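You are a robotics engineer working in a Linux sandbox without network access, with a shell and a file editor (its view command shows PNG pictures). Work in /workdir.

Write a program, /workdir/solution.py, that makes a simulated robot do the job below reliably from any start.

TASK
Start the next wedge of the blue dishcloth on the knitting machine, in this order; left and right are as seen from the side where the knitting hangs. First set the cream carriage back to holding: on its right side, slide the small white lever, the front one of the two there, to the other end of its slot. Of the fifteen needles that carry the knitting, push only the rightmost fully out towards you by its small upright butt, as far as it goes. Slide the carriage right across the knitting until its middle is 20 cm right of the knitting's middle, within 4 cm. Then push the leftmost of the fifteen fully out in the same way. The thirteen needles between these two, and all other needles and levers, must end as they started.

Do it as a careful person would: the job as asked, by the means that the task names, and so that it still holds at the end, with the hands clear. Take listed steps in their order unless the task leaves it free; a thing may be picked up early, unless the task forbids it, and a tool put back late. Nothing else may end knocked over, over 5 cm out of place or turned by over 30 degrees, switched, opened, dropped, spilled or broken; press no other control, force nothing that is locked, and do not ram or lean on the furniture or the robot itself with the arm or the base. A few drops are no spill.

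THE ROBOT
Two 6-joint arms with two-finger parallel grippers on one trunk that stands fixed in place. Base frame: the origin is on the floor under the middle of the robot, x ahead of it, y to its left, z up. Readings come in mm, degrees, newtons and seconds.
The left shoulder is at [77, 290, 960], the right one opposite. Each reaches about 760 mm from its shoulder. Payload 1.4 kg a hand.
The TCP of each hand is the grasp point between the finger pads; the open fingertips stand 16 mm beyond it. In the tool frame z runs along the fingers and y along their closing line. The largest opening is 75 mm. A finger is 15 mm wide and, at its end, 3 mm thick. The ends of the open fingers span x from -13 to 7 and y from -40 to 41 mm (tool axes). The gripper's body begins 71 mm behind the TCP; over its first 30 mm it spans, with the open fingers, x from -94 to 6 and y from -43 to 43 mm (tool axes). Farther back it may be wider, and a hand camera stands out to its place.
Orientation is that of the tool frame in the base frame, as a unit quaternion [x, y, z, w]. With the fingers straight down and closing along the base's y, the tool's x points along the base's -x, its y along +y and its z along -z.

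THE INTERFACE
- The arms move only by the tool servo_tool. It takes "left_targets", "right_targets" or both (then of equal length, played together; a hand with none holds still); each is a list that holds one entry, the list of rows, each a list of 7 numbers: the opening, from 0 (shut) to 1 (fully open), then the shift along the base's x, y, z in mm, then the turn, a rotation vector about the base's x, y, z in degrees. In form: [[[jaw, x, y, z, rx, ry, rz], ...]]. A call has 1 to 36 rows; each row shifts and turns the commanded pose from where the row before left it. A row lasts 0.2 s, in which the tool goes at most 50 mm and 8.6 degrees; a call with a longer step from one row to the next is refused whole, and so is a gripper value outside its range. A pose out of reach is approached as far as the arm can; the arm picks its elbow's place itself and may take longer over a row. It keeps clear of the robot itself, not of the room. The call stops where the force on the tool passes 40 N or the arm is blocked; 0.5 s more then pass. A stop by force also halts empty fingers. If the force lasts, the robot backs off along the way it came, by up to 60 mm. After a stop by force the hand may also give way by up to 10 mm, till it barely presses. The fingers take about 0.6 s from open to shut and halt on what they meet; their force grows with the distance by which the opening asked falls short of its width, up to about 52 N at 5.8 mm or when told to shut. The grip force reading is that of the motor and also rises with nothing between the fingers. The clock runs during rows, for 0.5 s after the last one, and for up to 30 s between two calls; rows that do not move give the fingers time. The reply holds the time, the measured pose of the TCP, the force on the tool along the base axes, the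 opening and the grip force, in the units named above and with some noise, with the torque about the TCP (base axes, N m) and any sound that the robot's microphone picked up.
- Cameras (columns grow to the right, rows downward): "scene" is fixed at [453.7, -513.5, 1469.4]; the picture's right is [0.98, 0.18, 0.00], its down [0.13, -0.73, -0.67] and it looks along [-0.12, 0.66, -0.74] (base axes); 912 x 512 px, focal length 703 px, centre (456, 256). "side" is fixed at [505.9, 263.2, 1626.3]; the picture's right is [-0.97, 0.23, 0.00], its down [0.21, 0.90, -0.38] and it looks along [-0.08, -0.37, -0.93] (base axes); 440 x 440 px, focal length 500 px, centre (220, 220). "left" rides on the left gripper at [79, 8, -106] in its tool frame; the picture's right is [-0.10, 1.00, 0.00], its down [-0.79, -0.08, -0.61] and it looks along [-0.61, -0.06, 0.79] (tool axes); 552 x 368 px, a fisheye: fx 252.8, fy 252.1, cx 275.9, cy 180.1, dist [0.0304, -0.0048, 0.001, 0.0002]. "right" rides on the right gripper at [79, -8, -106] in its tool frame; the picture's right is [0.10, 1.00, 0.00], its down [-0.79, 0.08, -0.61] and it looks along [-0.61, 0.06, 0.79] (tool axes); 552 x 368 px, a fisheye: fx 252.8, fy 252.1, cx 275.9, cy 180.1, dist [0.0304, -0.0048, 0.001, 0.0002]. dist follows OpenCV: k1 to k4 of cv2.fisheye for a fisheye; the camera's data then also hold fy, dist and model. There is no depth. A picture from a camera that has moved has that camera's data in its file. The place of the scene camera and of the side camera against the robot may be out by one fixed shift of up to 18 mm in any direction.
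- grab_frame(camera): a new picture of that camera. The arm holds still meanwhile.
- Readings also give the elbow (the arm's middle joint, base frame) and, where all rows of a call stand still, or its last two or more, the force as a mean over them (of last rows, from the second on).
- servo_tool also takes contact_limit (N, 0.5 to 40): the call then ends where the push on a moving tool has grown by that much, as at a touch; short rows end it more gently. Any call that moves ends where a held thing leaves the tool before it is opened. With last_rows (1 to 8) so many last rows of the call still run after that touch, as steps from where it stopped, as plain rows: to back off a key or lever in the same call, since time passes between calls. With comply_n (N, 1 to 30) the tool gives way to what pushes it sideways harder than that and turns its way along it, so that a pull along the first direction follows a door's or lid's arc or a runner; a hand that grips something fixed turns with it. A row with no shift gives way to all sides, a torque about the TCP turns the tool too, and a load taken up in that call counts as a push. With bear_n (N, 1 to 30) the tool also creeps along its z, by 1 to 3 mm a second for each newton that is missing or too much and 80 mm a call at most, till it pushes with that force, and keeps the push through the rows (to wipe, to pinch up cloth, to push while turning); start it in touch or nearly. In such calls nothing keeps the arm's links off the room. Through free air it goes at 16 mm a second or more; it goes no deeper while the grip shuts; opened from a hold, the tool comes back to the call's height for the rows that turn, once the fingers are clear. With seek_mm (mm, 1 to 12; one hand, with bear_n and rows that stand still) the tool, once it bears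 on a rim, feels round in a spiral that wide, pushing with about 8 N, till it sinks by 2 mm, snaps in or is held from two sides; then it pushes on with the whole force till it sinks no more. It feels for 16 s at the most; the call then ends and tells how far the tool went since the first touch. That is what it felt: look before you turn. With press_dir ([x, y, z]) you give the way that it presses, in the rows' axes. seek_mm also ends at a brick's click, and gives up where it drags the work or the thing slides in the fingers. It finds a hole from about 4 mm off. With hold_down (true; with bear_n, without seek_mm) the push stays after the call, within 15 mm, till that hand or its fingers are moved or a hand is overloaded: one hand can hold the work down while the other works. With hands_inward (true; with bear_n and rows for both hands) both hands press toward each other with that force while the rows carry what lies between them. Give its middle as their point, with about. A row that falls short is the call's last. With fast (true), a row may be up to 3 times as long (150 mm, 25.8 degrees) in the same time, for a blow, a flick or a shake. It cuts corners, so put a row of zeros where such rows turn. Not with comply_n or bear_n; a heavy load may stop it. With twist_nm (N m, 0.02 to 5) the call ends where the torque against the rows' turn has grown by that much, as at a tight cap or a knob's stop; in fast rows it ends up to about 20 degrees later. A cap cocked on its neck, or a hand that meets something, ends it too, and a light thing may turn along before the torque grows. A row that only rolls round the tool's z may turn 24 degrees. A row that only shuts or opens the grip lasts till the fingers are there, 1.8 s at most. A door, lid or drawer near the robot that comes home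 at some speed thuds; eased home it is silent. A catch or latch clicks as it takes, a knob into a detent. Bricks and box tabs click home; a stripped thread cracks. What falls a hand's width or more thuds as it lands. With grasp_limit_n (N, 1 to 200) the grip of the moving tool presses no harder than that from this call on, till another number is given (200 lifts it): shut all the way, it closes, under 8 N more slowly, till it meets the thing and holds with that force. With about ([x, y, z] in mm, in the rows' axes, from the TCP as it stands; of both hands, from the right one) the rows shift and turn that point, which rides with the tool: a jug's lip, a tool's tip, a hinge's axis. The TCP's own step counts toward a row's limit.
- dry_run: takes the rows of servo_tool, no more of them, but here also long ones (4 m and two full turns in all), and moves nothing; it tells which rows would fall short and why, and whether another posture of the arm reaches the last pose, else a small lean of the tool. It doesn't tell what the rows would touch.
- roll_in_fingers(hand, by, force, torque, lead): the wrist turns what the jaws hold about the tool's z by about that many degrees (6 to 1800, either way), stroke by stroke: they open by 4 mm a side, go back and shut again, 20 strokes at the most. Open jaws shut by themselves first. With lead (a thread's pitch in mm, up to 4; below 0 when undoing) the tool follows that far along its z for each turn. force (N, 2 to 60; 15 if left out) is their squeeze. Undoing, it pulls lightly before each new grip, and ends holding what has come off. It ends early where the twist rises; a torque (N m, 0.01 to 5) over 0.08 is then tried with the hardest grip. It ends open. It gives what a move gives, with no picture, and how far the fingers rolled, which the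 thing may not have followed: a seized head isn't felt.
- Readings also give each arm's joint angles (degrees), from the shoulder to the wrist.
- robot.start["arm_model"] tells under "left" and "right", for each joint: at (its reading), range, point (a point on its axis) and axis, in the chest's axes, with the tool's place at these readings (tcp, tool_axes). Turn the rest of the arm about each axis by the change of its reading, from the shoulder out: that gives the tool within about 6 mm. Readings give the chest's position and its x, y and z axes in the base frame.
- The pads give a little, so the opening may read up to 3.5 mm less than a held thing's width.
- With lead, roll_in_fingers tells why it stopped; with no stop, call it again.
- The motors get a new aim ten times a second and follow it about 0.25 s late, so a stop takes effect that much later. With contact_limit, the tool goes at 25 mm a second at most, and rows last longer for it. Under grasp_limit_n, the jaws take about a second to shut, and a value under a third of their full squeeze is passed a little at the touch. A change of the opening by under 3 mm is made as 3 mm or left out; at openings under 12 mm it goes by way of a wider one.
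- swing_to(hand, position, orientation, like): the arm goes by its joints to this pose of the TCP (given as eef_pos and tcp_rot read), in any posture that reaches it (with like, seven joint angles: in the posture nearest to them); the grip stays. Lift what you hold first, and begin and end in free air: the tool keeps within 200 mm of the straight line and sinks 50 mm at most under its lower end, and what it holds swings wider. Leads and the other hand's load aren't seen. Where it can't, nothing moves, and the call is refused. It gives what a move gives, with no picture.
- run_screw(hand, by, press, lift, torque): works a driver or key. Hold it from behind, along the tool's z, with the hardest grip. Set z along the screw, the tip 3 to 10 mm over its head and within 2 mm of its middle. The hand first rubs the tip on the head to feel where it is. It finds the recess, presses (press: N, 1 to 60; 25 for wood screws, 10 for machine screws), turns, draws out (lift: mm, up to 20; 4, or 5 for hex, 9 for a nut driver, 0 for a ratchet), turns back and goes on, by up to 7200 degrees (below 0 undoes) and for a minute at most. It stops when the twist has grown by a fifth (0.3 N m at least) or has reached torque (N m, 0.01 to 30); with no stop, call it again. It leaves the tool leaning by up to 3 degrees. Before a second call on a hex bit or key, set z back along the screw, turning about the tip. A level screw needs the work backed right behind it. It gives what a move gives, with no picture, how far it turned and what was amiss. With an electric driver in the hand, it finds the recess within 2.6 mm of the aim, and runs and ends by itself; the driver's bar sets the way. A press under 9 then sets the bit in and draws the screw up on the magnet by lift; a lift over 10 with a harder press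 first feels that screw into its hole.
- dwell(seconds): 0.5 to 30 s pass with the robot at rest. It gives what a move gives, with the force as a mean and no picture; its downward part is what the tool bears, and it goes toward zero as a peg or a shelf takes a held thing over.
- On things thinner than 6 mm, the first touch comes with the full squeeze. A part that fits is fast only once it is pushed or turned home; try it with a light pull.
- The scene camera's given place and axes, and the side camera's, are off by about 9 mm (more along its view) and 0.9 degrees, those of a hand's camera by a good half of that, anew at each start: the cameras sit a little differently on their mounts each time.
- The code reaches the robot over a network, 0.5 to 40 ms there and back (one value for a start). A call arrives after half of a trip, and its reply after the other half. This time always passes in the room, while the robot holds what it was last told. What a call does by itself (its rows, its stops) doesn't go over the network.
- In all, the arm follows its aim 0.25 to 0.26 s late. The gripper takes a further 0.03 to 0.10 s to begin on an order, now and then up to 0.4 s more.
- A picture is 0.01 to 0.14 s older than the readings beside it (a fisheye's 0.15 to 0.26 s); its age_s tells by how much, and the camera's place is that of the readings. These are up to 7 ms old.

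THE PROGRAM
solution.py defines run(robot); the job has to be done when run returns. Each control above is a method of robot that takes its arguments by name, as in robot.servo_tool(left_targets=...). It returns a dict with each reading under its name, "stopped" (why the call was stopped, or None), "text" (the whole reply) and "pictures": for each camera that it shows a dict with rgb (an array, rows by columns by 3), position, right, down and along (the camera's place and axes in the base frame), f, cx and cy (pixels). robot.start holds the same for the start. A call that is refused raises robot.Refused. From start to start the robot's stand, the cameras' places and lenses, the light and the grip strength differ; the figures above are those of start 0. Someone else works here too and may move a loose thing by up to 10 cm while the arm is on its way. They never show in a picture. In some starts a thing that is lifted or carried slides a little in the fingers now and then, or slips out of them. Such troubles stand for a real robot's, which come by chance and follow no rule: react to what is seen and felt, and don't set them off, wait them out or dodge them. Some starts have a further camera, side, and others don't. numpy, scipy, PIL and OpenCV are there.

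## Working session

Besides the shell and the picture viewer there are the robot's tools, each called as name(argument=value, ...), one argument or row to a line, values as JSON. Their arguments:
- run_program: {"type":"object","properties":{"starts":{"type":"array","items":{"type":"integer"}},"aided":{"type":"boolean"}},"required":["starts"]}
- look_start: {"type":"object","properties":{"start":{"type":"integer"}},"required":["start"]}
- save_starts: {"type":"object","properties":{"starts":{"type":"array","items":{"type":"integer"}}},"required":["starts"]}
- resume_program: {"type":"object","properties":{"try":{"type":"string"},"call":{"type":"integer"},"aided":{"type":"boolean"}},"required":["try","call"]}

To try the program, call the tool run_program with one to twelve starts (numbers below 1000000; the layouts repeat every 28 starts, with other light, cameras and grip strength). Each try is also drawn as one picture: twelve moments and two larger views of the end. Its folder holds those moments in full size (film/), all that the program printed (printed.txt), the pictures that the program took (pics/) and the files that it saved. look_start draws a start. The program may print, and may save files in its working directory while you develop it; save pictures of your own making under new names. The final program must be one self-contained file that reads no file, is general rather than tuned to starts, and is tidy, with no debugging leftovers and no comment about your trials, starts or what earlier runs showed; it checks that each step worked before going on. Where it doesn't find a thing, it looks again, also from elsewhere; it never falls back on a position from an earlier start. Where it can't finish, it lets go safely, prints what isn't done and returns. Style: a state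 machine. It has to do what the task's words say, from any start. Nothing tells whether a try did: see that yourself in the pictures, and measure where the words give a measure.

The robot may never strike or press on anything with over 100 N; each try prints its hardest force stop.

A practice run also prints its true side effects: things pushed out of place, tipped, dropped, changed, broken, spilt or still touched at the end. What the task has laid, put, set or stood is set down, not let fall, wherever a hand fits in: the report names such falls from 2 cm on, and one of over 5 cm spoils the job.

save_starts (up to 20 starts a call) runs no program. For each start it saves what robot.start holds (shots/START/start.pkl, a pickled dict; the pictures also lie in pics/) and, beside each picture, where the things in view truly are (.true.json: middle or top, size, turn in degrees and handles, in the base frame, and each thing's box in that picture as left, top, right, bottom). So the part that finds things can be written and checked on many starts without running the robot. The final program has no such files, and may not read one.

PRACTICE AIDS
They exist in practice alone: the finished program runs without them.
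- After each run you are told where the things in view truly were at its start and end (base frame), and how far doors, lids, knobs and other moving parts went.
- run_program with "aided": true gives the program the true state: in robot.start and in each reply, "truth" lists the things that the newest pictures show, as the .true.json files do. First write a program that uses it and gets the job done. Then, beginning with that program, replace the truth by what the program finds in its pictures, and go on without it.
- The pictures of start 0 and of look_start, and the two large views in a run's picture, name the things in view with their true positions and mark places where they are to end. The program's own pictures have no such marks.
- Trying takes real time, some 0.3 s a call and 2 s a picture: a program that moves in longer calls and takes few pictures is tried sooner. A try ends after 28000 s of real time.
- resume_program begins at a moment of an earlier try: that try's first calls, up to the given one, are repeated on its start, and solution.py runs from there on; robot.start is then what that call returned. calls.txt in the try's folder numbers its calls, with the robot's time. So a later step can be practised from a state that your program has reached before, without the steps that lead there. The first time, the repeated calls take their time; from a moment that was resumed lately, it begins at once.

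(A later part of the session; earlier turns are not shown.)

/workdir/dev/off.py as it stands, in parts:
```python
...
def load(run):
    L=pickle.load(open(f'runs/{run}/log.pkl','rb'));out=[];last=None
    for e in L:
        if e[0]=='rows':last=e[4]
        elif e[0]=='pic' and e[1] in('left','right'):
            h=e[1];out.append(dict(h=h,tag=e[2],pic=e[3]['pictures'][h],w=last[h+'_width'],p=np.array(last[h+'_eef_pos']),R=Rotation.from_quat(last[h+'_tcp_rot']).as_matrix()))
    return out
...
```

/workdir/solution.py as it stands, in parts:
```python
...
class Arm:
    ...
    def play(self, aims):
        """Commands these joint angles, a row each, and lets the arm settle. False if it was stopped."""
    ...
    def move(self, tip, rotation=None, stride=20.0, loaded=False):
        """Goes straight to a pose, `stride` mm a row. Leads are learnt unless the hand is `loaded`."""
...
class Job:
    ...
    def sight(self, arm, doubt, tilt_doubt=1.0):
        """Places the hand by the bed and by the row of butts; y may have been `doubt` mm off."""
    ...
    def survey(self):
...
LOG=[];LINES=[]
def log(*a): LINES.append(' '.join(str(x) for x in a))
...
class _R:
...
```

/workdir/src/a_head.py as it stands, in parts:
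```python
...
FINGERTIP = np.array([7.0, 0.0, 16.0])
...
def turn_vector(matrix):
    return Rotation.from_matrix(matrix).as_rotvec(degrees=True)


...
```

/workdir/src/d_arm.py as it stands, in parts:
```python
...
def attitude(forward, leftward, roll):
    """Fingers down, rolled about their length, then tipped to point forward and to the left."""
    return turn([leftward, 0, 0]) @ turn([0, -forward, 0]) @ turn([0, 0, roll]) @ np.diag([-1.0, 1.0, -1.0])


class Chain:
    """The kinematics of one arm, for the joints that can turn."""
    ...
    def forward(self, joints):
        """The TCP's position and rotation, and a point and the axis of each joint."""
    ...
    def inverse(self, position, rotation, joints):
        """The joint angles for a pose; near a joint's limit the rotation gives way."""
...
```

```bash
cd /workdir; cat mk.sh; cat runs/007_start0/log.txt | cut -c1-200; cat runs/007_start0/calls.txt | head -20; cat dev/off.py; cat dev/show.py
```

```text
cd /workdir; cat src/a_head.py src/b_vision.py src/c_things.py src/d_arm.py src/e_job.py > solution.py
if [ "$1" != final ]; then cat src/z_debug.py >> solution.py; fi
python -m py_compile solution.py
#1 l to [ 260.  400. 1000.] miss [-2.8 -0.3 -3.7] F [-3 -2 -2] lag [  -3   77 -119   30  -33   -2] 
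#2 r to [400. -70. 930.] miss [0.6 0.1 2.7] F [3 2 1] lag [ 27 -67  58 -33  39  46] 
#5 r to [-38. -25.  62.] miss [ 1.1 -1.4 -3.2] F [-8 -2 -1] lag [-20  53 -23  35 -76 -22] 
      look [-37.8 -29.4  58.1] jump [-0.9 -3.  -0.7] twist [-1.1  1.3  0.2]
#7 r to [-28. -10.  52.] miss [-0.1  0.3  0.8] F [-10  -4  -1] lag [22 51  4 -2 32 22] 
      look [-27.  -12.8  52.5] jump [ 1.1 -3.1 -0.3] twist [-1.3  1.2 -0. ]
#10 r to [-28. -10.  52.] miss [-2.   2.7 -0.8] F [4 1 0] lag [  2 -67  35 -19 -38 -20] 
      look [-30.   -7.4  50.6] jump [-0.  -0.2 -0.5] twist [-1.1  1.2 -0. ]
#12 r to [-38. -25.  62.] miss [-2.5  0.5 -2.8] F [9 4 0] lag [-28 -92  39 -65 -20 -15] 
      look [-42.1 -21.4  59. ] jump [-1.6  3.1 -0.2] twist [-1.1  1.   0.3]
      look [-47.1 -20.   66.3] jump [ 0.1 -0.1  0. ] twist [-1.1  0.7 -0.5]
      sight True 6.5
#15 r to [-60.   0.  75.] miss [ 2.9 -0.3  1. ] F [6 1 0] lag [  15 -120   98  -61   31   32] 
#16 r to [-75. 100.  72.] miss [-1.1  0.3 -2.9] F [1 1 2] lag [  5  25 107 -91 -42 -23] 
      look [-74.3 102.3  67.5] jump [ 1.8  2.  -1.6] twist [-1.  1. -1.]
#18 r to [-75.  138.5  50. ] miss [ 1.5 -0.4  2. ] F [-7 -5  2] lag [ 17  35   6 -71  37  23] 
      look [-73.8 138.2  51.1] jump [-0.2  0.1 -0.8] twist [-1.1  0.9 -0.9]
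lever [-60. 176.  24.]
#20 r to [-80. 160.  28.] miss [-1.   0.1 -0.4] F [-5 -4  2] lag [  8  49 -48 -14  26   2] 
      look None jump [0. 0. 0.] twist [-1.1  0.9 -0.9]
  lv [-57.5 175.5  24. ]
#22 r to [-76. 171.  25.] miss [ 1.5 -0.   2.9] F [-6 -5  2] lag [ 26  67 -75  80  60  19] 
      look None jump [0. 0. 0.] twist [-1.1  0.9 -0.9]
  lv [-58.  176.5  24. ]
#24 r to [-73.  177.5  25. ] miss [ 0.6  0.5 -0.2] F [-7 -6  2] lag [21 42  1 -8 45  7] 
      look None jump [0. 0. 0.] twist [-1.1  0.9 -0.9]
  lv None
#26 r to [-68.  177.5  25. ] miss [-2.5 -1.3 -1.7] F [-8 -5  2] lag [-29  71 -64 -12 -34 -13] 
      look None jump [0. 0. 0.] twist [-1.1  0.9 -0.9]
  lv None
#28 r to [-58.  177.5  25. ] miss [-9.5 -1.1 -9.6] F [-7 -5  2] lag [ -49   54  -77 -227   38   18] L
      look None jump [0. 0. 0.] twist [-1.1  0.9 -0.9]
  lv [-53.5 174.   24. ]
#30 r to [-52.  177.5  25. ] miss [-10.1  -2.  -13.3] F [-8 -5  1] lag [ -55   28  -75 -255   81   41] L
      look None jump [0. 0. 0.] twist [-1.1  0.9 -0.9]
  lv [-49. 173.  24.]
#32 r to [-46.  177.5  25. ] miss [ -7.8  -3.  -12.2] F [-6 -3  1] lag [ -46   38  -95 -199   42   24] L
      look None jump [0. 0. 0.] twist [-1.1  0.9 -0.9]
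  lv [-41.  172.5  24. ]
#34 r to [-42.  177.5  25. ] miss [-10.8  -2.8 -12.9] F [-9 -5  2] lag [ -38   41  -80 -289   50   35] L
      look None jump [0. 0. 0.] twist [-1.1  0.9 -0.9]
  lv [-41. 173.  24.]
#36 r to [-62.8 164.7  14.1] miss [-1.2 -3.2 -5.4] F [ 7  5 -3] lag [ -28 -137   74  -45   21   12] L
#37 r to [-75. 138.  50.] miss [-0.  -3.6 -0.1] F [ 5  4 -2] lag [  7 -85  47   4  -9   2] 
      look [-77.  136.7  48.9] jump [-2.   2.3 -1. ] twist [-1.2  0.9 -0.7]
lever [-49.  175.5  24. ]
#39 r to [-75.   95.5  72. ] miss [-0.2  2.3 -1.7] F [ 4  3 -2] lag [ -17 -121   58   36  -21  -34] 
#40 r to [-30. -10.  55.] miss [ 0.7  0.1 -0.9] F [-9 -3  0] lag [-27  52 -46  45   9  27] 
      look [-28.7  -7.4  58.5] jump [0.6 2.5 4.4] twist [-1.1  0.9 -0.5]
      sight True -6.5
#42 r to [ -5. -12.  30.] miss [ 1.1 -0.6  3.4] F [-12  -3   0] lag [-16  49  36 -23 -14  -3] 
      look [ -4.  -13.   33.3] jump [-0.1 -0.4 -0.1] twist [-1.1  0.8 -0.4]
butts [0.4 0.4 0.4 0.4 0.6 0.4 0.4 0.4 0.4 0.1 0.1 nan nan nan nan]
#44 r to [  3. -11.  12.] miss [-2.6 -0.8 -1.3] F [-12  -4   1] lag [-13  74 -26 -24  21  24] 
      look [  0.6 -12.5  10.6] jump [ 0.2 -0.7 -0.1] twist [-1.1  0.8 -0.5]
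#46 r to [  4. -11.   3.] miss [-1.4  1.3  1.8] F [-9 -3  2] lag [  0 101 -26 -70   4 -36] 
      look [  3.6 -11.7   5.2] jump [ 1.  -2.   0.4] twist [-0.9  0.8 -0.6]
#48 r to [ 10.5 -10.    2. ] miss [-1.7 -2.4  3. ] F [-13  -4   3] lag [  5 164 -69 -79  20 -38] 
      look [  7.9 -10.3   5.2] jump [-1.   2.1  0.2] twist [-1.   0.8 -0.5]
#50 r to [10.5 -3.5  2. ] miss [-0.2 -2.9  3.4] F [-12  -5   3] lag [  30  153   51 -243   24   28] 
      look [11.4 -9.1  5.3] jump [ 1.1 -2.7 -0.1] twist [-0.9  0.7 -0.7]
#52 r to [10.5  0.8  2. ] miss [ 0.8 -8.9  2.7] F [-8 -6  6] lag [ 108  169  115 -222   17   52] 
      look [11.6 -8.9  5.1] jump [ 0.3 -0.9  0.4] twist [-1.   0.7 -0.8]
#54 r to [7. 1. 2.] miss [ 4.  10.3  5.6] F [ 8  2 -1] lag [  18 -133  136 -116  -58   11] L
      look [10.4 11.8  5.3] jump [-0.6  0.6 -2.3] twist [-1.1  0.8 -0.8]
butts [nan nan nan 0.4]
#56 r to [3.5 1.  2. ] miss [7.6 4.  3.9] F [ 7  3 -1] lag [  -7 -102    2   31  -17  -19] L
      look [9.6 1.9 5.8] jump [-1.4 -3.1 -0.1] twist [-1.1  0.8 -0.4]
      sight True 6.5
butts [nan nan 0.4 0.4]
#58 r to [0. 1. 2.] miss [6.8 4.7 3.5] F [-2  0 -2] lag [-15 -73 -75  85 -14   3] L
      look [6.8 6.  5.3] jump [-0.1  0.2 -0.2] twist [-1.1  0.9 -0.3]
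butts [nan nan 0.4 0.4]
#60 r to [-4.  1.  2.] miss [8.  3.8 4.5] F [ 8  3 -2] lag [ -8 -69 -65  97   2 -42] L
      look [4.4 3.9 6.8] jump [ 0.4 -0.9  0.2] twist [-1.1  0.9 -0.6]
butts [nan nan 0.4 0.4]
#62 r to [-10.   3.   2.] miss [ 9.  10.7  7.1] F [ 5  1 -1] lag [  41 -117   58   69  -17   10] L
      look [ 0.3 10.8  9.1] jump [ 1.3 -2.9 -0. ] twist [-1.1  0.8 -0.8]
      sight False -0.0
butts [nan nan 0.4 0.4]
#64 r to [-20.   3.   2.] miss [12.1  6.9 10.9] F [ 9  2 -1] lag [ 19 -72  34 103  14   7] L
      look [-8.  10.4 13.1] jump [-0.2  0.5  0.2] twist [-1.1  0.9 -0.8]
butts [ nan  nan -2.6  0.4]
#66 r to [-32.   3.   2.] miss [ 3.6 10.7  4. ] F [ 8  3 -1] lag [ 21 -91 -20  49  10 -26] L
      look [-28.4  13.7   5.9] jump [-0.  -0.  -0.1] twist [-1.   1.  -0.7]
butts [-5.9 -3.4 -2.6  0.4]
#68 r to [-40.   3.   2.] miss [9.9 6.2 5.6] F [ 7  3 -2] lag [ -15 -135   75   32   22    8] L
      look [-31.5  12.1   7.6] jump [-1.4  2.8  0. ] twist [-0.9  1.1 -0.4]
butts [-5.7 -3.4 -2.6  0.4]
#70 r to [-46.   3.   2.] miss [8.1 4.7 4.5] F [ 7  3 -1] lag [ -12 -111   19   46    8  -25] L
      look [-38.    7.7   6.6] jump [-0.2 -0.   0.1] twist [-1.   0.9 -0.4]
butts [-6.2 -3.1 -2.6  0.6]
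#72 r to [-32.    7.7  28.6] miss [ -0.3   2.3 -17.4] F [-5 -2  0] lag [-21  46 -78 110 -27  -8] L
#73 r to [-30. -12.  40.] miss [ 3.6  3.5 -2.2] F [ 0  1 -2] lag [ -26 -113  -18   43  -46  -28] 
      look [-26.   -8.1  38.2] jump [0.4 0.3 0.4] twist [-1.2  1.  -0.5]
butts [-6.2 -3.6 -2.6  0.4  0.4  0.4  0.1  0.1  0.1  0.1  0.1  0.1  0.1  nan  nan]
#75 r to [-30. -10.  60.] miss [-1.1  0.1 -1. ] F [-1  0 -2] lag [ -30  -67 -136  125  -44  -23] 
#76 r to [-200.  -60.  130.] miss [-7.7  5.8 -2.5] F [4 1 1] lag [-19 -60  36  44  -7 -58] 
#77 r to [-290. -230.  190.] miss [3.  1.1 3. ] F [ 0  1 -2] lag [ -24  -29 -101   84   27  -44] 
#78 l to [-190.   459.5  150. ] miss [1.6 0.9 0.9] F [-3 -4 -1] lag [-13  67 -64 -40 -49  55] 
#79 l to [-110.   449.5  100. ] miss [1.6 0.4 3.4] F [-7 -6  0] lag [  19   38   71 -146   41   64] 
      look [-110.7  448.2  101.7] jump [-2.3 -1.6 -1.6] twist [ 1.2 -2.2 -0.2]
#82 l to [-100.   444.5   80. ] miss [ 0.2  1.  -2.1] F [-6 -4  0] lag [ 31  20  51 -98  53  81] 
      look [-100.3  445.3   77.9] jump [-0.5 -0.3  0. ] twist [ 1.3 -2.2 -0.1]
#84 l to [-85.  429.5  62. ] miss [1.8 0.9 4. ] F [0 1 2] lag [ 39  87   2 -10  86  65] 
      look [-82.9 429.8  66.2] jump [ 0.3 -0.6  0.1] twist [ 1.4 -2.4 -0.1]
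#87 l to [-85.  429.5  62. ] miss [-0.2 -0.7  0.5] F [-2 -2  1] lag [-15 129 -73  93 -39 -39] 
      look [-85.2 427.3  62.6] jump [ 0.  -1.5  0.1] twist [ 1.2 -2.3 -0.3]
#89 l to [-100.   444.5   80. ] miss [ 0.1 -1.2  1.2] F [ 1  0 -2] lag [ -22 -129   -9   17  -15  -43] 
      look [-99.7 443.   80.4] jump [ 0.2 -0.3 -0.8] twist [ 1.2 -2.2 -0.4]
#91 l to [-85.  424.5  50. ] miss [-4.1 -2.8 -7.7] F [-4 -2  2] lag [ 24  68 -11 -29  54  46] 
      look [-89.7 423.4  42.9] jump [-0.6  1.8  0.6] twist [ 1.1 -2.9  0.6]
left lever [-50.5 365.5  24. ]
#93 l to [-110.   384.5   24. ] miss [3.8 0.2 5.1] F [ 6  5 -2] lag [  9 -84  31 -14  54  22] 
#94 l to [-110.   369.5   21. ] miss [ 0.4  0.7 -0.7] F [ 2  2 -1] lag [ 12 -76   9  26  26 -21] 
#95 l to [-110.   359.5   21. ] miss [-0.6  1.  -1.1] F [ 5  4 -2] lag [  23 -105   48  -31   19   12] L
#96 l to [-110.   307.6   21. ] miss [ 6.6 13.2 -1.2] F [ 6  6 -2] lag [ 118  -89   83   85 -109   36] L
#97 l to [-110.   255.8   21. ] miss [ 8.7 13.4 -0.8] F [ 5  5 -2] lag [ 113  -67   63  100 -166   27] L
#98 l to [-110.   203.9   21. ] miss [ 9.9 14.2  0. ] F [ 1  4 -1] lag [ 132  -57   57   74 -165   45] L
#99 l to [-110.  152.   21.] miss [13.3 23.3 -2. ] F [-4  6  3] lag [ 229   91   27   19 -239   62] L
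#100 l to [-110.   100.1   21. ] miss [19.6 34.7 -4.9] F [-6 11  4] lag [ 316  117   -8  -23 -416   81] L
#101 l to [-110.    48.2   21. ] miss [23.2 31.5 -7.8] F [-4  9  3] lag [ 270   57   38  -33 -512   86] L
#102 l to [-110.    -3.6   21. ] miss [11.9 14.6 -5.4] F [-5  6  3] lag [ 130   55  -33   49 -260   12] L
#103 l to [-110.   -55.5   21. ] miss [11.3 16.3 -5. ] F [-6  7  2] lag [ 137   94  -58  -28 -211   33] L
#104 l to [-110.   -14.2   26. ] miss [ 0.  -0.5 -4. ] F [ 6 -3 -3] lag [ -26 -144   57    7  -11  -36] 
#105 l to [-85.    5.8  50. ] miss [ 0.5 -0.2  0.3] F [-2  0 -2] lag [ -27 -146   -5   34  -12  -17] 
      look [-86.2   4.3  54.2] jump [-1.7 -1.2  3.8] twist [-0.9 -2.6 -0. ]
left lever [-47.  -30.2  24. ]
#107 l to [-70.   40.8  70. ] miss [0.2 0.3 0.8] F [ 1 -1 -3] lag [ -17 -129  -50  100    8  -38] 
#108 l to [-30. 101.  55.] miss [-2.7  0.9 -2.1] F [-4  0  0] lag [ -9  40 -19  23  53  40] 
      look [-28.3 104.7  52.8] jump [ 4.4  2.9 -0.1] twist [-0.9 -2.8 -0.1]
#110 l to [ -5. 103.  30.] miss [-1.5  1.1 -0.4] F [-10   3   0] lag [ -7  58 -48  -4  44  23] 
      look [ -7.3 104.7  29.4] jump [-0.8  0.7 -0.2] twist [-0.8 -2.7 -0.2]
butts [nan nan nan 0.4 0.4 0.4 0.6 0.6 0.6 0.9 0.6 0.6 0.6 0.4 0.4]
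#112 l to [  3. 102.  12.] miss [-0.4 -0.6 -0.2] F [-9  3  1] lag [-17   5  66 -92  -6 -44] 
      look [  2.  101.9  12. ] jump [-0.6  0.5  0.2] twist [-0.9 -2.8 -0.1]
#114 l to [  4. 102.   3.] miss [-1.8  0.6  2.9] F [-4  1  2] lag [-14 112 -91  39   3 -61] 
      look [  2.7 102.7   5.5] jump [ 0.6  0.  -0.3] twist [-0.8 -2.8 -0.2]
#116 l to [ 10.5 101.    2. ] miss [-0.3 -0.1  0.4] F [-9  3  4] lag [ -2 115  60 -87  50 -24] 
      look [  9.7 100.8   4.8] jump [-0.5 -0.   2.4] twist [-0.9 -3.  -0.1]
#118 l to [10.5 94.5  2. ] miss [-0.5  3.2 -2.4] F [-1  2  3] lag [  41  277 -316  103   61   50] 
      look [13.7 99.8  4.7] jump [3.6 2.1 5.1] twist [-1.2 -3.5  0.2]
#120 l to [10.5 90.2  2. ] miss [8.6 6.8 9.7] F [-3  4  6] lag [ 100  519 -619  290  -25   34] 
      look [13.8 99.7  4.6] jump [-5.2  2.7 -7.1] twist [-0.9 -2.8  0.2]
#122 l to [ 7. 90.  2.] miss [7.3 8.6 2.9] F [-2  4  5] lag [  144   739 -1197   680  -125    13] L
      look [13.9 99.6  4.4] jump [-0.4  0.9 -0.5] twist [-0.8 -2.8  0.4]
butts [0.4 0.4 0.4 0.4]
#124 l to [ 3.5 90.   2. ] miss [10.4  9.6  2.4] F [-2  4  5] lag [  144   739 -1197   680  -125    13] L
1 4.0 s servo_tool
2 8.8 s servo_tool
3 8.8 s grab_frame
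4 10.7 s servo_tool
5 13.9 s servo_tool
6 13.9 s grab_frame
7 15.7 s servo_tool
8 15.7 s grab_frame
9 17.9 s servo_tool
10 19.2 s servo_tool
11 19.2 s grab_frame
12 21.0 s servo_tool
13 21.1 s grab_frame
14 22.4 s grab_frame
15 24.2 s servo_tool
16 26.7 s servo_tool
17 26.8 s grab_frame
18 29.0 s servo_tool
19 29.0 s grab_frame
20 31.7 s servo_tool
import pickle,glob,time,sys
exec(open('src/a_head.py').read());exec(open('src/b_vision.py').read())
np.set_printoptions(precision=2,suppress=True,linewidth=220)
def load(run):
    L=pickle.load(open(f'runs/{run}/log.pkl','rb'));out=[];last=None
    for e in L:
        if e[0]=='rows':last=e[4]
        elif e[0]=='pic' and e[1] in('left','right'):
            h=e[1];out.append(dict(h=h,tag=e[2],pic=e[3]['pictures'][h],w=last[h+'_width'],p=np.array(last[h+'_eef_pos']),R=Rotation.from_quat(last[h+'_tcp_rot']).as_matrix()))
    return out
OS=[np.array([620,-46.75,795]),np.array([570,3.25,795]),np.array([570,-46.75,795])]
def Oof(run): return OS[int(run.split('start')[1])%28%3]
RUNS=[f'006_start{s}' for s in(2,3,9,12,15,17)]
def rawview(pic):
    A=Rotation.from_matrix([pic['right'],pic['down'],pic['along']]).as_matrix()
    return View(pic,A,np.array(pic['position'],float))
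def nominal(d):
    v=rawview(d['pic'])
    return View(d['pic'],v.axes@d['R'],(v.position-d['p'])@d['R']-FINGERTIP)
import sys,pickle,cv2,numpy as np,glob
# usage: show.py run cam scale cols [idx...]
run,cam,sc,cols=sys.argv[1],sys.argv[2],float(sys.argv[3]),int(sys.argv[4])
fs=sorted(glob.glob(glob.glob(f'runs/{run}*')[0]+f'/pics/*_{cam}.png'))
if len(sys.argv)>5: fs=[fs[int(i)] for i in sys.argv[5:]]
ims=[]
for f in fs:
    im=cv2.resize(cv2.imread(f),None,fx=sc,fy=sc,interpolation=cv2.INTER_CUBIC if sc>1 else cv2.INTER_AREA)
    cv2.putText(im,f.split('/')[-1],(5,20),0,.6,(0,255,255),1); ims.append(im)
while len(ims)%cols: ims.append(np.zeros_like(ims[0]))
cv2.imwrite(f'view/{cam}.png',np.vstack([np.hstack(ims[i:i+cols]) for i in range(0,len(ims),cols)]))
print(len(fs))
```

View /workdir/start0/pics/000_scene.png

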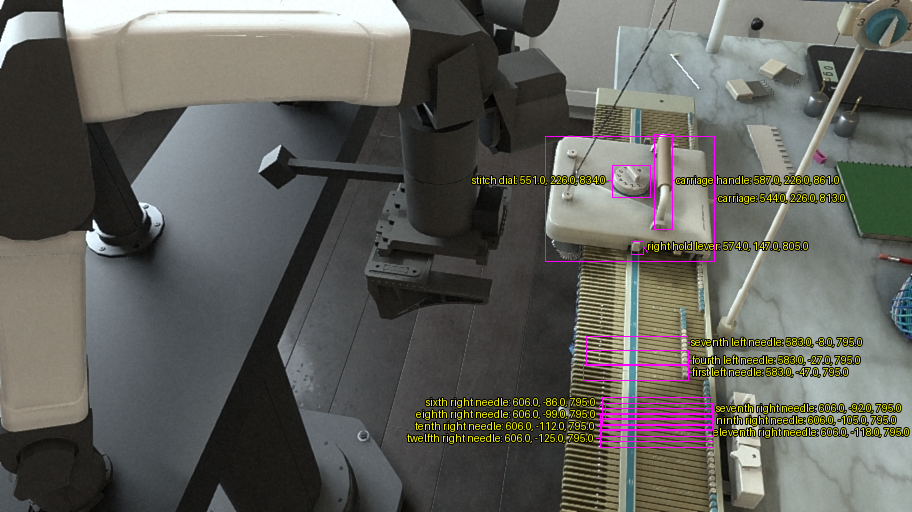

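```bash
cd /workdir; cat > dev/marg.py <<'E'
import pickle
for f in 'a_head','b_vision','c_things','d_arm': exec(open(f'src/{f}.py').read())
np.set_printoptions(precision=1,suppress=True,linewidth=200)
OS=[np.array([620,-46.75,795]),np.array([570,3.25,795]),np.array([570,-46.75,795])]
for s in (0,1,2):
    st=pickle.load(open(f'shots/{s}/start.pkl','rb'))
    for side,y,sg in(('right',0,1),('left',91,-1)):
        c=Chain(st,side)
        if s==0: print(c.limits.T, c.zero)
        for fw in (22,28,35):
          for x in (10,-45):
            R=attitude(fw,9*sg,-75*sg)
            q=c.inverse(OS[s]+[x,y,7]-R@FINGERTIP,R,c.zero.copy())
            q=c.inverse(OS[s]+[x,y,7]-R@FINGERTIP,R,q)
            p,Rt,pts,ax=c.forward(q)
            tip=p+Rt@FINGERTIP
            print(s,side,fw,x,q,'err',round(np.linalg.norm(turn_vector(Rt@R.T)),1),'Jx',np.cross(ax,tip-pts)[:,0].round(),'Jy',np.cross(ax,tip-pts)[:,1].round(),'Jz',np.cross(ax,tip-pts)[:,2].round())
E
python dev/marg.py; cat dev/stiff.py | head -60; ls runs/005_start0 runs/007_start0
```

```text
[[-148.  -88.    2.  -88.    2. -118.]
 [ 173.  118.  175.   88.  178.  118.]] [33.5 19.8 82.8 77.1 90.4 33.4]
0 right 22 10 [19.1 67.2 43.1 46.  89.1 96. ] err 0.0 Jx [-253. -149. -246. -219.   79.   46.] Jy [ 570.  -52.  -85.  -76. -165.   10.] Jz [   0. -601. -358. -108.  -49.   20.]
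0 right 22 -45 [21.1 51.5 73.2 31.6 90.  97.9] err 0.0 Jx [-253. -147. -301. -216.   85.   46.] Jy [ 515.  -57. -116.  -84. -163.   10.] Jz [   0. -552. -345. -109.  -46.   20.]
0 right 28 10 [19.8 59.8 59.7 31.2 91.7 96.6] err 0.0 Jx [-253. -149. -273. -209.   83.   44.] Jy [ 570.  -53.  -98.  -75. -165.    9.] Jz [   0. -602. -374. -131.  -40.   25.]
0 right 28 -45 [22.  47.5 83.2 20.1 92.8 98.6] err 0.0 Jx [-253. -146. -312. -206.   88.   44.] Jy [ 515.  -59. -126.  -83. -163.    9.] Jz [   0. -552. -358. -133.  -36.   25.]
0 right 35 10 [20.7 54.8 73.1 16.4 94.8 97. ] err 0.0 Jx [-253. -148. -290. -194.   85.   40.] Jy [ 570.  -56. -110.  -73. -166.    9.] Jz [   0. -603. -387. -157.  -29.   30.]
0 right 35 -45 [23.2 44.4 92.9  7.2 96.2 99. ] err 0.0 Jx [-253. -145. -319. -191.   90.   40.] Jy [ 515.  -62. -136.  -82. -165.    9.] Jz [   0. -553. -368. -158.  -25.   30.]
[[-148.  -88.    2.  -88.    2. -118.]
 [ 173.  118.  175.   88.  178.  118.]] [29.8 13.2 91.4 75.5 90.4 29.6]
0 left 22 10 [19.3 67.5 42.5 46.4 89.2 96.2] err 0.0 Jx [-256. -149. -245. -219.   80.   46.] Jy [-570.   52.   86.   77.  164.  -10.] Jz [  -0. -602. -358. -108.  -49.   20.]
0 left 22 -45 [21.4 51.7 72.9 31.7 90.1 98.1] err 0.0 Jx [-256. -147. -299. -216.   85.   46.] Jy [-515.   58.  117.   85.  163.  -10.] Jz [  -0. -553. -345. -110.  -46.   20.]
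0 left 28 10 [20.  60.  59.3 31.4 91.8 96.8] err 0.0 Jx [-256. -148. -272. -209.   84.   44.] Jy [-570.   54.   99.   76.  165.   -9.] Jz [  -0. -603. -374. -131.  -39.   25.]
0 left 28 -45 [22.3 47.7 82.8 20.3 92.9 98.8] err 0.0 Jx [-256. -146. -311. -205.   89.   44.] Jy [-515.   60.  127.   84.  163.   -9.] Jz [  -0. -553. -358. -133.  -36.   25.]
0 left 35 10 [21.  54.9 72.8 16.6 94.9 97.2] err 0.0 Jx [-256. -148. -289. -194.   86.   40.] Jy [-570.   57.  111.   74.  166.   -9.] Jz [  -0. -604. -387. -157.  -28.   30.]
0 left 35 -45 [23.4 44.5 92.6  7.4 96.3 99.2] err 0.0 Jx [-256. -145. -318. -190.   90.   40.] Jy [-515.   63.  138.   83.  165.   -9.] Jz [  -0. -554. -369. -158.  -24.   30.]
1 right 22 10 [ 26.1  57.9  61.   37.4  92.  102.5] err 0.0 Jx [-303. -142. -268. -208.   97.   46.] Jy [ 520.  -70. -131. -102. -157.   10.] Jz [   0. -581. -357. -113.  -40.   20.]
1 right 22 -45 [ 29.1  46.3  83.   27.3  93.2 105.2] err 0.0 Jx [-303. -138. -298. -203.  103.   46.] Jy [ 465.  -77. -165. -113. -154.   10.] Jz [   0. -534. -343. -115.  -36.   20.]
1 right 28 10 [ 27.1  53.2  72.4  25.5  95.2 103. ] err 0.0 Jx [-303. -141. -281. -198.   99.   44.] Jy [ 520.  -72. -144. -101. -158.    9.] Jz [   0. -581. -370. -136.  -29.   25.]
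1 right 28 -45 [ 30.3  43.1  91.2  17.1  96.8 105.8] err 0.0 Jx [-303. -136. -303. -192.  106.   44.] Jy [ 465.  -80. -177. -112. -155.    9.] Jz [   0. -535. -354. -137.  -24.   25.]
1 right 35 10 [ 28.4  49.6  83.   12.5  99.2 103.3] err 0.0 Jx [-303. -139. -290. -183.   99.   40.] Jy [ 520.  -75. -156.  -99. -160.    9.] Jz [   0. -582. -381. -160.  -16.   30.]
1 right 35 -45 [ 31.8  40.7  99.5   5.3 101.1 106.2] err 0.0 Jx [-303. -134. -304. -177.  105.   40.] Jy [ 465.  -83. -189. -110. -156.    9.] Jz [   0. -535. -363. -160.  -11.   30.]
1 left 22 10 [15.6 49.2 77.6 29.6 87.8 92.8] err 0.0 Jx [-206. -152. -318. -223.   71.   46.] Jy [-520.   43.   89.   62.  167.  -10.] Jz [  -0. -536. -336. -104.  -53.   20.]
1 left 22 -45 [17.6 38.6 96.9 20.9 88.6 94.7] err 0.0 Jx [-206. -151. -347. -221.   76.   46.] Jy [-465.   48.  110.   70.  166.  -10.] Jz [  -0. -485. -321. -106.  -51.   20.]
1 left 28 10 [16.3 45.3 87.3 18.1 90.  93.6] err 0.0 Jx [-206. -152. -330. -213.   75.   44.] Jy [-520.   44.   97.   62.  168.   -9.] Jz [  -0. -537. -349. -128.  -44.   25.]
1 left 28 -45 [ 18.5  35.6 104.8  10.3  91.   95.5] err 0.0 Jx [-206. -150. -353. -210.   80.   44.] Jy [-465.   50.  118.   70.  166.   -9.] Jz [  -0. -486. -332. -130.  -41.   25.]
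1 left 35 10 [17.3 42.2 97.   4.9 92.7 94.2] err 0.0 Jx [-206. -151. -338. -198.   78.   40.] Jy [-520.   47.  105.   61.  169.   -9.] Jz [  -0. -537. -360. -155.  -34.   30.]
1 left 35 -45 [ 19.6  33.4 113.   -2.3  94.1  96.1] err 0.0 Jx [-206. -149. -356. -195.   83.   40.] Jy [-465.   53.  127.   70.  167.   -9.] Jz [  -0. -487. -342. -156.  -30.   30.]
2 right 22 10 [20.9 52.7 71.  32.6 89.9 97.7] err 0.0 Jx [-253. -148. -297. -217.   84.   46.] Jy [ 520.  -56. -113.  -83. -163.   10.] Jz [   0. -556. -346. -109.  -47.   20.]
2 right 22 -45 [ 23.4  41.8  91.1  23.4  90.9 100. ] err 0.0 Jx [-253. -145. -326. -213.   90.   46.] Jy [ 465.  -63. -141.  -92. -160.   10.] Jz [   0. -508. -332. -111.  -43.   20.]
2 right 28 10 [21.8 48.5 81.3 21.  92.6 98.4] err 0.0 Jx [-253. -147. -309. -206.   87.   44.] Jy [ 520.  -59. -123.  -82. -164.    9.] Jz [   0. -557. -359. -133.  -37.   25.]
2 right 28 -45 [ 24.5  38.8  99.2  13.   94.  100.7] err 0.0 Jx [-253. -144. -331. -202.   93.   44.] Jy [ 465.  -66. -151.  -92. -161.    9.] Jz [   0. -508. -343. -134.  -33.   25.]
2 right 35 10 [22.9 45.3 91.2  8.  96.  98.8] err 0.0 Jx [-253. -145. -317. -191.   89.   40.] Jy [ 520.  -61. -134.  -81. -165.    9.] Jz [   0. -558. -370. -158.  -25.   30.]
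2 right 35 -45 [ 25.9  36.5 107.4   0.9  97.7 101.2] err 0.0 Jx [-253. -142. -333. -187.   95.   40.] Jy [ 465.  -69. -161.  -91. -162.    9.] Jz [   0. -509. -352. -159.  -20.   30.]
2 left 22 10 [21.2 52.9 70.6 32.8 90.  97.9] err 0.0 Jx [-256. -147. -296. -216.   85.   46.] Jy [-520.   57.  115.   84.  163.  -10.] Jz [  -0. -557. -347. -109.  -46.   20.]
2 left 22 -45 [ 23.7  42.   90.8  23.6  91.  100.3] err 0.0 Jx [-256. -145. -324. -212.   91.   46.] Jy [-465.   64.  143.   93.  160.  -10.] Jz [  -0. -509. -332. -112.  -43.   20.]
2 left 28 10 [22.1 48.7 80.9 21.2 92.8 98.6] err 0.0 Jx [-256. -146. -308. -206.   88.   43.] Jy [-520.   59.  125.   83.  163.   -9.] Jz [  -0. -558. -360. -133.  -36.   25.]
2 left 28 -45 [ 24.8  39.   98.8  13.2  94.1 101. ] err 0.0 Jx [-256. -143. -330. -202.   94.   43.] Jy [-465.   66.  153.   93.  161.   -9.] Jz [  -0. -509. -344. -134.  -32.   25.]
2 left 35 10 [23.2 45.5 90.8  8.2 96.2 99. ] err 0.0 Jx [-256. -145. -315. -191.   90.   40.] Jy [-520.   62.  135.   82.  165.   -9.] Jz [  -0. -559. -371. -158.  -25.   30.]
2 left 35 -45 [ 26.2  36.7 107.    1.1  97.9 101.5] err 0.0 Jx [-256. -142. -332. -186.   95.   40.] Jy [-465.   70.  163.   92.  162.   -9.] Jz [  -0. -510. -353. -159.  -20.   30.]
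exec(open('dev/off.py').read());exec(open('src/d_arm.py').read())
for run in('005_start0','005_start1'):
    st=pickle.load(open(f"shots/{run.split('start')[1]}/start.pkl",'rb'));C=Chain(st,'right')
    L=pickle.load(open(f'runs/{run}/log.pkl','rb'))
    p=np.array(st['right_eef_pos']);R=Rotation.from_quat(st['right_tcp_rot']).as_matrix();A=[];T=[];Q=[]
    for e in L:
        if e[0]!='rows':continue
        for r in e[2]: p=p+r[1:4];R=turn(r[4:])@R
        o=e[4];q=C.inverse(np.array(o['right_eef_pos']),Rotation.from_quat(o['right_tcp_rot']).as_matrix(),np.array(o['right_joint angles'])[C.used])
        qc=C.inverse(p,R,q);tcp,_,P,ax=C.forward(q)
        tau=np.cross(ax,tcp-P)@o['right_wrist_force']/1000+ax@o['right_wrist_torque']
        A.append(qc-q);T.append(tau);Q.append(q)
    A=np.array(A)[5:173];T=np.array(T)[5:173];Q=np.array(Q)[5:173]
    for j in range(6):
        s=slice(28*j,28*j+28);k=np.polyfit(np.radians(A[s,j]),T[s,j],1);print(run,j,k,np.corrcoef(A[s,j],T[s,j])[0,1].round(2))
        print('    ',((Q[s,j]-Q[s,j][0])*100).round().astype(int).tolist());print('    ',(A[s,j]*100).round().astype(int).tolist())
    print(np.cross(ax,tcp-P).round(),C.forward(Q[0])[2].round(),np.cross(C.forward(Q[0])[3],C.forward(Q[0])[0]-C.forward(Q[0])[2]).round())
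runs/005_start0:
calls.txt
film
film.png
log.pkl
pics
printed.txt
rec.pkl
solution.py

runs/007_start0:
calls.txt
film
film.png
log.txt
looks.pkl
pics
printed.txt
solution.py
```

```bash
cd /workdir; cat > dev/x1.py <<'E'

def run(robot):
    robot=_R(robot)
    try:
        job=Job(robot);job.survey();arm=job.right;job.sight(arm,8.0)
        R=attitude(30,9,-75)
        arm.move([5,-10,50],R);job.sight(arm,4.0)
        tool=arm.twist.T@R
        goal=arm.chain.inverse(np.array([8,-8,40.])-arm.offset-tool@FINGERTIP,tool,arm.joints)
        log('goal',goal,'read',np.array(arm.reply['right_joint angles'])[arm.chain.used],'solved',arm.joints)
        sign=np.array([1,-1,1,1,-1,-1.]);b=np.array([.25,.9,.6,.4,.4,.3])
        rng=np.random.default_rng(0)
        for name,travel,rows in (('long fast',[1,1.5,3.5,2.5,1.5,1.5],1),('long mid',[1,1.5,3.5,2.5,1.5,1.5],3),('long slow',[1,1.5,3.5,2.5,1.5,1.5],10),('short fast',[.4,.8,1,1,1,1],1)):
            for noise in (0,1):
                out=[];tips=[]
                for i in range(7):
                    g=goal+noise*rng.uniform(-1,1,6)*[.15,.3,.5,.5,.4,.4]
                    end=g+sign*b;back=g-sign*(b+travel)
                    arm.play([(arm.aim+back)/2,back,back,back]+[back+(end-back)*k/rows for k in range(1,rows+1)])
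                    out.append(end-arm.joints)
                    p,T=arm.chain.forward(g)[:2];tips.append(arm.tcp+arm.tool@FINGERTIP-p-T@FINGERTIP)
                out=np.array(out);tips=np.array(tips)
                log(name,noise,'lag',(out.mean(0)*100).round(),'sd',(out.std(0)*100).round(),'tip',tips.mean(0),'sd',tips.std(0))
        arm.move([-60,-10,80],R)
    except Exception: log(traceback.format_exc());print(traceback.format_exc())
    pickle.dump(LOG,open('looks.pkl','wb'));open('log.txt','w').write('\n'.join(LINES)+'\n')
E
sh mk.sh; cat dev/x1.py >> solution.py
```

```text
(no output)
```

run_program(
  starts=[0,1],
)

```text
start 0: the program ran to its end; ended at 165 s after 73 calls; force stops 0; side effects: none; picture: runs/008_start0/film.png
truly, at the start (base frame, mm): right hold lever middle [574.0, 147.0, 805.0], slid to 13.0 (shut 0.0, open 13.0); first left needle middle [583.0, -47.0, 795.0], slid to 22.2 (shut 0.0, open 70.0); carriage middle [544.0, 226.0, 813.0], slid to -276.0 (shut -440.0, open 440.0); stitch dial middle [551.0, 226.0, 834.0], turned to 120.0 degrees (shut 0.0, open 240.0); knitting middle [507.0, -2.0, 756.0], its own corners [[499.0, 25.0, 718.0], [508.0, -53.0, 745.0], [508.0, -50.0, 781.0], [508.0, 46.0, 781.0]], 20% lying open; carriage handle middle [587.0, 226.0, 861.0], turned to 0.0 degrees (shut 0.0, open 80.0); cast-on comb middle [506.0, -30.0, 720.0], turned -90.0 degrees; fourth left needle middle [583.0, -27.0, 795.0], slid to 22.2 (shut 0.0, open 70.0); seventh left needle middle [583.0, -8.0, 795.0], slid to 22.2 (shut 0.0, open 70.0); ninth right needle middle [606.0, -105.0, 795.0], slid to 0.0 (shut 0.0, open 70.0); eighth right needle middle [606.0, -99.0, 795.0], slid to 0.0 (shut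 0.0, open 70.0); tenth right needle middle [606.0, -112.0, 795.0], slid to 0.0 (shut 0.0, open 70.0); seventh right needle middle [606.0, -92.0, 795.0], slid to 0.0 (shut 0.0, open 70.0); eleventh right needle middle [606.0, -118.0, 795.0], slid to 0.0 (shut 0.0, open 70.0); sixth right needle middle [606.0, -86.0, 795.0], slid to 0.0 (shut 0.0, open 70.0); twelfth right needle middle [606.0, -125.0, 795.0], slid to 0.0 (shut 0.0, open 70.0)
truly, at the end (base frame, mm): right hold lever middle [574.0, 147.0, 805.0], slid to 13.0 (shut 0.0, open 13.0); first left needle middle [583.0, -47.0, 795.0], slid to 22.2 (shut 0.0, open 70.0); carriage middle [544.0, 226.0, 813.0], slid to -276.0 (shut -440.0, open 440.0); fifteenth left needle middle [583.0, 44.0, 795.0], slid to 22.5 (shut 0.0, open 70.0); second left needle middle [583.0, -40.0, 795.0], slid to 22.2 (shut 0.0, open 70.0); third left needle middle [583.0, -34.0, 795.0], slid to 22.2 (shut 0.0, open 70.0); fourth left needle middle [583.0, -27.0, 795.0], slid to 22.2 (shut 0.0, open 70.0); third right needle middle [606.0, -66.0, 795.0], slid to 0.0 (shut 0.0, open 70.0); fourth right needle middle [606.0, -73.0, 795.0], slid to 0.0 (shut 0.0, open 70.0); second right needle middle [606.0, -60.0, 795.0], slid to 0.0 (shut 0.0, open 70.0); fifth right needle middle [606.0, -79.0, 795.0], slid to 0.0 (shut 0.0, open 70.0); first right needle middle [606.0, -53.0, 795.0], slid to 0.0 (shut 0.0, open 70.0); sixth right needle middle [606.0, -86.0, 795.0], slid to 0.0 (shut 0.0, open 70.0); fifth left needle middle [583.0, -21.0, 795.0], slid to 22.2 (shut 0.0, open 70.0); seventh right needle middle [606.0, -92.0, 795.0], slid to 0.0 (shut 0.0, open 70.0); eighth right needle middle [606.0, -99.0, 795.0], slid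 to 0.0 (shut 0.0, open 70.0)
truly, parts that move: right hold lever slides from 0 (shut) to 13 (open) mm: 13 at the start, 13 to 13 on the way, 13 at the end; first left needle slides from 0 (shut) to 70 (open) mm: 22.2 at the start, 22.2 to 22.2 on the way, 22.2 at the end; carriage slides from -440 (shut) to 440 (open) mm: -276 at the start, -276 to -276 on the way, -276 at the end; stitch dial turns from 0 (shut) to 240 (open) degrees: 120 at the start, 120 to 120 on the way, 120 at the end; carriage handle turns from 0 (shut) to 80 (open) degrees: 0 at the start, 0 to 0 on the way, 0 at the end; fourth left needle slides from 0 (shut) to 70 (open) mm: 22.2 at the start, 22.2 to 22.2 on the way, 22.2 at the end; seventh left needle slides from 0 (shut) to 70 (open) mm: 22.2 at the start, 22.2 to 22.2 on the way, 22.2 at the end; ninth right needle slides from 0 (shut) to 70 (open) mm: 0 at the start, 0 to 0 on the way, 0 at the end

start 1: the program ran to its end; ended at 162 s after 73 calls; force stops 0; side effects: none; picture: runs/008_start1/film.png
truly, at the start (base frame, mm): right hold lever middle [524.0, 197.0, 805.0], slid to 13.0 (shut 0.0, open 13.0); first left needle middle [533.0, 3.0, 795.0], slid to 22.2 (shut 0.0, open 70.0); carriage middle [494.0, 276.0, 813.0], slid to -276.0 (shut -440.0, open 440.0); fifteenth left needle middle [533.0, 94.0, 795.0], slid to 22.5 (shut 0.0, open 70.0); stitch dial middle [501.0, 276.0, 834.0], turned to 120.0 degrees (shut 0.0, open 240.0); carriage handle middle [537.0, 276.0, 861.0], turned to 0.0 degrees (shut 0.0, open 80.0); left hold lever middle [537.0, 354.0, 805.0], slid to 0.0 (shut 0.0, open 13.0); right slip lever middle [563.0, 177.0, 816.0], slid to 0.0 (shut 0.0, open 13.0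); twenty-eighth left needle middle [556.0, 179.0, 795.0], slid to 0.0 (shut 0.0, open 70.0); twenty-seventh left needle middle [556.0, 172.0, 795.0], slid to 0.0 (shut 0.0, open 70.0); twenty-sixth left needle middle [556.0, 166.0, 795.0], slid to 0.0 (shut 0.0, open 70.0); twenty-fifth left needle middle [556.0, 159.0, 795.0], slid to 0.0 (shut 0.0, open 70.0); twenty-fourth left needle middle [556.0, 153.0, 795.0], slid to 0.0 (shut 0.0, open 70.0); twenty-third left needle middle [556.0, 146.0, 795.0], slid to 0.0 (shut 0.0, open 70.0); twenty-second left needle middle [556.0, 140.0, 795.0], slid to 0.0 (shut 0.0, open 70.0); twenty-first left needle middle [556.0, 133.0, 795.0], slid to 0.0 (shut 0.0, open 70.0)
truly, at the end (base frame, mm): right hold lever middle [524.0, 197.0, 805.0], slid to 13.0 (shut 0.0, open 13.0); first left needle middle [533.0, 3.0, 795.0], slid to 22.2 (shut 0.0, open 70.0); carriage middle [494.0, 276.0, 813.0], slid to -276.0 (shut -440.0, open 440.0); fifteenth left needle middle [533.0, 94.0, 795.0], slid to 22.5 (shut 0.0, open 70.0); second left needle middle [533.0, 10.0, 795.0], slid to 22.2 (shut 0.0, open 70.0); third left needle middle [533.0, 16.0, 795.0], slid to 22.2 (shut 0.0, open 70.0); fourth left needle middle [533.0, 23.0, 795.0], slid to 22.2 (shut 0.0, open 70.0); third right needle middle [556.0, -16.0, 795.0], slid to 0.0 (shut 0.0, open 70.0); fourth right needle middle [556.0, -23.0, 795.0], slid to 0.0 (shut 0.0, open 70.0); second right needle middle [556.0, -10.0, 795.0], slid to 0.0 (shut 0.0, open 70.0); fifth right needle middle [556.0, -29.0, 795.0], slid to 0.0 (shut 0.0, open 70.0); first right needle middle [556.0, -3.0, 795.0], slid to 0.0 (shut 0.0, open 70.0); fifth left needle middle [533.0,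 29.0, 795.0], slid to 22.2 (shut 0.0, open 70.0); sixth right needle middle [556.0, -36.0, 795.0], slid to 0.0 (shut 0.0, open 70.0); seventh right needle middle [556.0, -42.0, 795.0], slid to 0.0 (shut 0.0, open 70.0); sixth left needle middle [533.0, 36.0, 795.0], slid to 22.2 (shut 0.0, open 70.0)
truly, parts that move: right hold lever slides from 0 (shut) to 13 (open) mm: 13 at the start, 13 to 13 on the way, 13 at the end; first left needle slides from 0 (shut) to 70 (open) mm: 22.2 at the start, 22.2 to 22.2 on the way, 22.2 at the end; carriage slides from -440 (shut) to 440 (open) mm: -276 at the start, -276 to -276 on the way, -276 at the end; fifteenth left needle slides from 0 (shut) to 70 (open) mm: 22.5 at the start, 22.5 to 22.5 on the way, 22.5 at the end; stitch dial turns from 0 (shut) to 240 (open) degrees: 120 at the start, 120 to 120 on the way, 120 at the end; carriage handle turns from 0 (shut) to 80 (open) degrees: 0 at the start, 0 to 0 on the way, 0 at the end; left hold lever slides from 0 (shut) to 13 (open) mm: 0 at the start, 0 to 0 on the way, 0 at the end; right slip lever slides from 0 (shut) to 13 (open) mm: 0 at the start, 0 to 0 on the way, 0 at the end
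```

```bash
cd /workdir; for s in 0 1; do grep -A20 '^goal' runs/008_start$s/log.txt; done
```

```text
goal [19.1 54.4 64.  29.3 91.1 95.6] read [18.8 52.4 66.  29.6 90.5 95.3] solved [18.9 52.4 66.  29.7 90.5 95.3]
long fast 0 lag [ 24. -84. -19.  15. -53. -35.] sd [10. 51. 96. 60. 15. 10.] tip [-4.3 -1.8 -5.4] sd [1.9 0.7 1.6]
long fast 1 lag [  34. -147.  102.  -52.  -45.  -23.] sd [ 13.  38. 122.  76.  20.  18.] tip [-2.2 -2.  -5.5] sd [2.1 1.3 2.9]
long mid 0 lag [  17. -103.   36.   16.  -39.  -31.] sd [ 9. 16. 24. 22. 17. 11.] tip [-2.6 -0.  -3.5] sd [1.1 0.8 1. ]
long mid 1 lag [  20. -103.   28.    7.  -46.  -36.] sd [ 8. 52. 72. 44. 18. 15.] tip [-3.1 -0.7 -4.4] sd [1.5 0.5 1.9]
long slow 0 lag [   6. -101.   27.   22.  -50.  -36.] sd [ 4. 13. 26. 32. 13.  9.] tip [-3.   0.7 -3.8] sd [0.7 0.7 1. ]
long slow 1 lag [  6. -79.   2.  43. -71. -43.] sd [ 9. 15. 29. 15. 17.  8.] tip [-2.6  0.2 -2.8] sd [1.  0.7 0.9]
short fast 0 lag [ 11. -99. -10.  52. -77. -43.] sd [ 6. 23. 59. 40. 12. 11.] tip [-3.  -0.7 -5.5] sd [1.6 0.7 1.4]
short fast 1 lag [  7. -92. -19.  47. -85. -44.] sd [ 8. 22. 56. 51. 12. 11.] tip [-3.5 -0.7 -5.6] sd [1.2 0.9 0.7]
#73 r to [-60. -10.  80.] miss [ 0.3 -1.3 -0.2] F [7 2 0] lag [  6 -43  -2 -21 -13  -6] 
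goal [ 26.4  48.6  75.   25.6  95.3 104.9] read [ 25.9  47.4  74.7  27.   95.  104.6] solved [ 25.9  47.5  74.7  27.   94.9 104.5]
long fast 0 lag [  29. -118.   46.  -21.  -34.  -18.] sd [11. 22. 40. 34. 10. 14.] tip [-3.3 -1.8 -5.3] sd [0.8 0.7 0.7]
long fast 1 lag [  32. -150.   81.  -13.  -48.  -17.] sd [ 9. 28. 52. 35. 11. 13.] tip [-1.6 -1.9 -6.1] sd [1.2 1.1 2. ]
long mid 0 lag [  28. -107.   62.  -22.  -38.  -26.] sd [ 6. 16. 21. 25. 16. 13.] tip [-2.2 -1.4 -3.1] sd [1.4 0.6 1.3]
long mid 1 lag [  36. -106.   45.    5.  -35.  -17.] sd [ 8. 22. 34. 22. 13. 11.] tip [-1.8 -2.  -3.5] sd [0.8 0.6 0.8]
long slow 0 lag [  37. -118.   80.  -38.  -33.  -21.] sd [ 5. 12. 30. 31. 22. 11.] tip [-1.8 -2.  -3.4] sd [0.9 0.4 0.9]
long slow 1 lag [  43. -142.  129.  -87.  -31.  -26.] sd [ 5. 18. 39. 22.  7. 14.] tip [-1.4 -2.5 -3.8] sd [1.  0.6 0.6]
short fast 0 lag [  41. -162.  136.  -94.  -24.  -23.] sd [ 7. 14. 35. 25. 13. 11.] tip [-1.9 -2.2 -5.6] sd [0.9 0.8 1.2]
short fast 1 lag [  37. -171.  131.  -87.  -37.  -34.] sd [ 5. 26. 38. 40. 16. 10.] tip [-2.  -2.3 -6.6] sd [0.4 0.4 1.3]
#73 r to [-60. -10.  80.] miss [-2.1 -0.8 -1.6] F [ 6  3 -1] lag [  39 -128  124  -94   53   35] 
```

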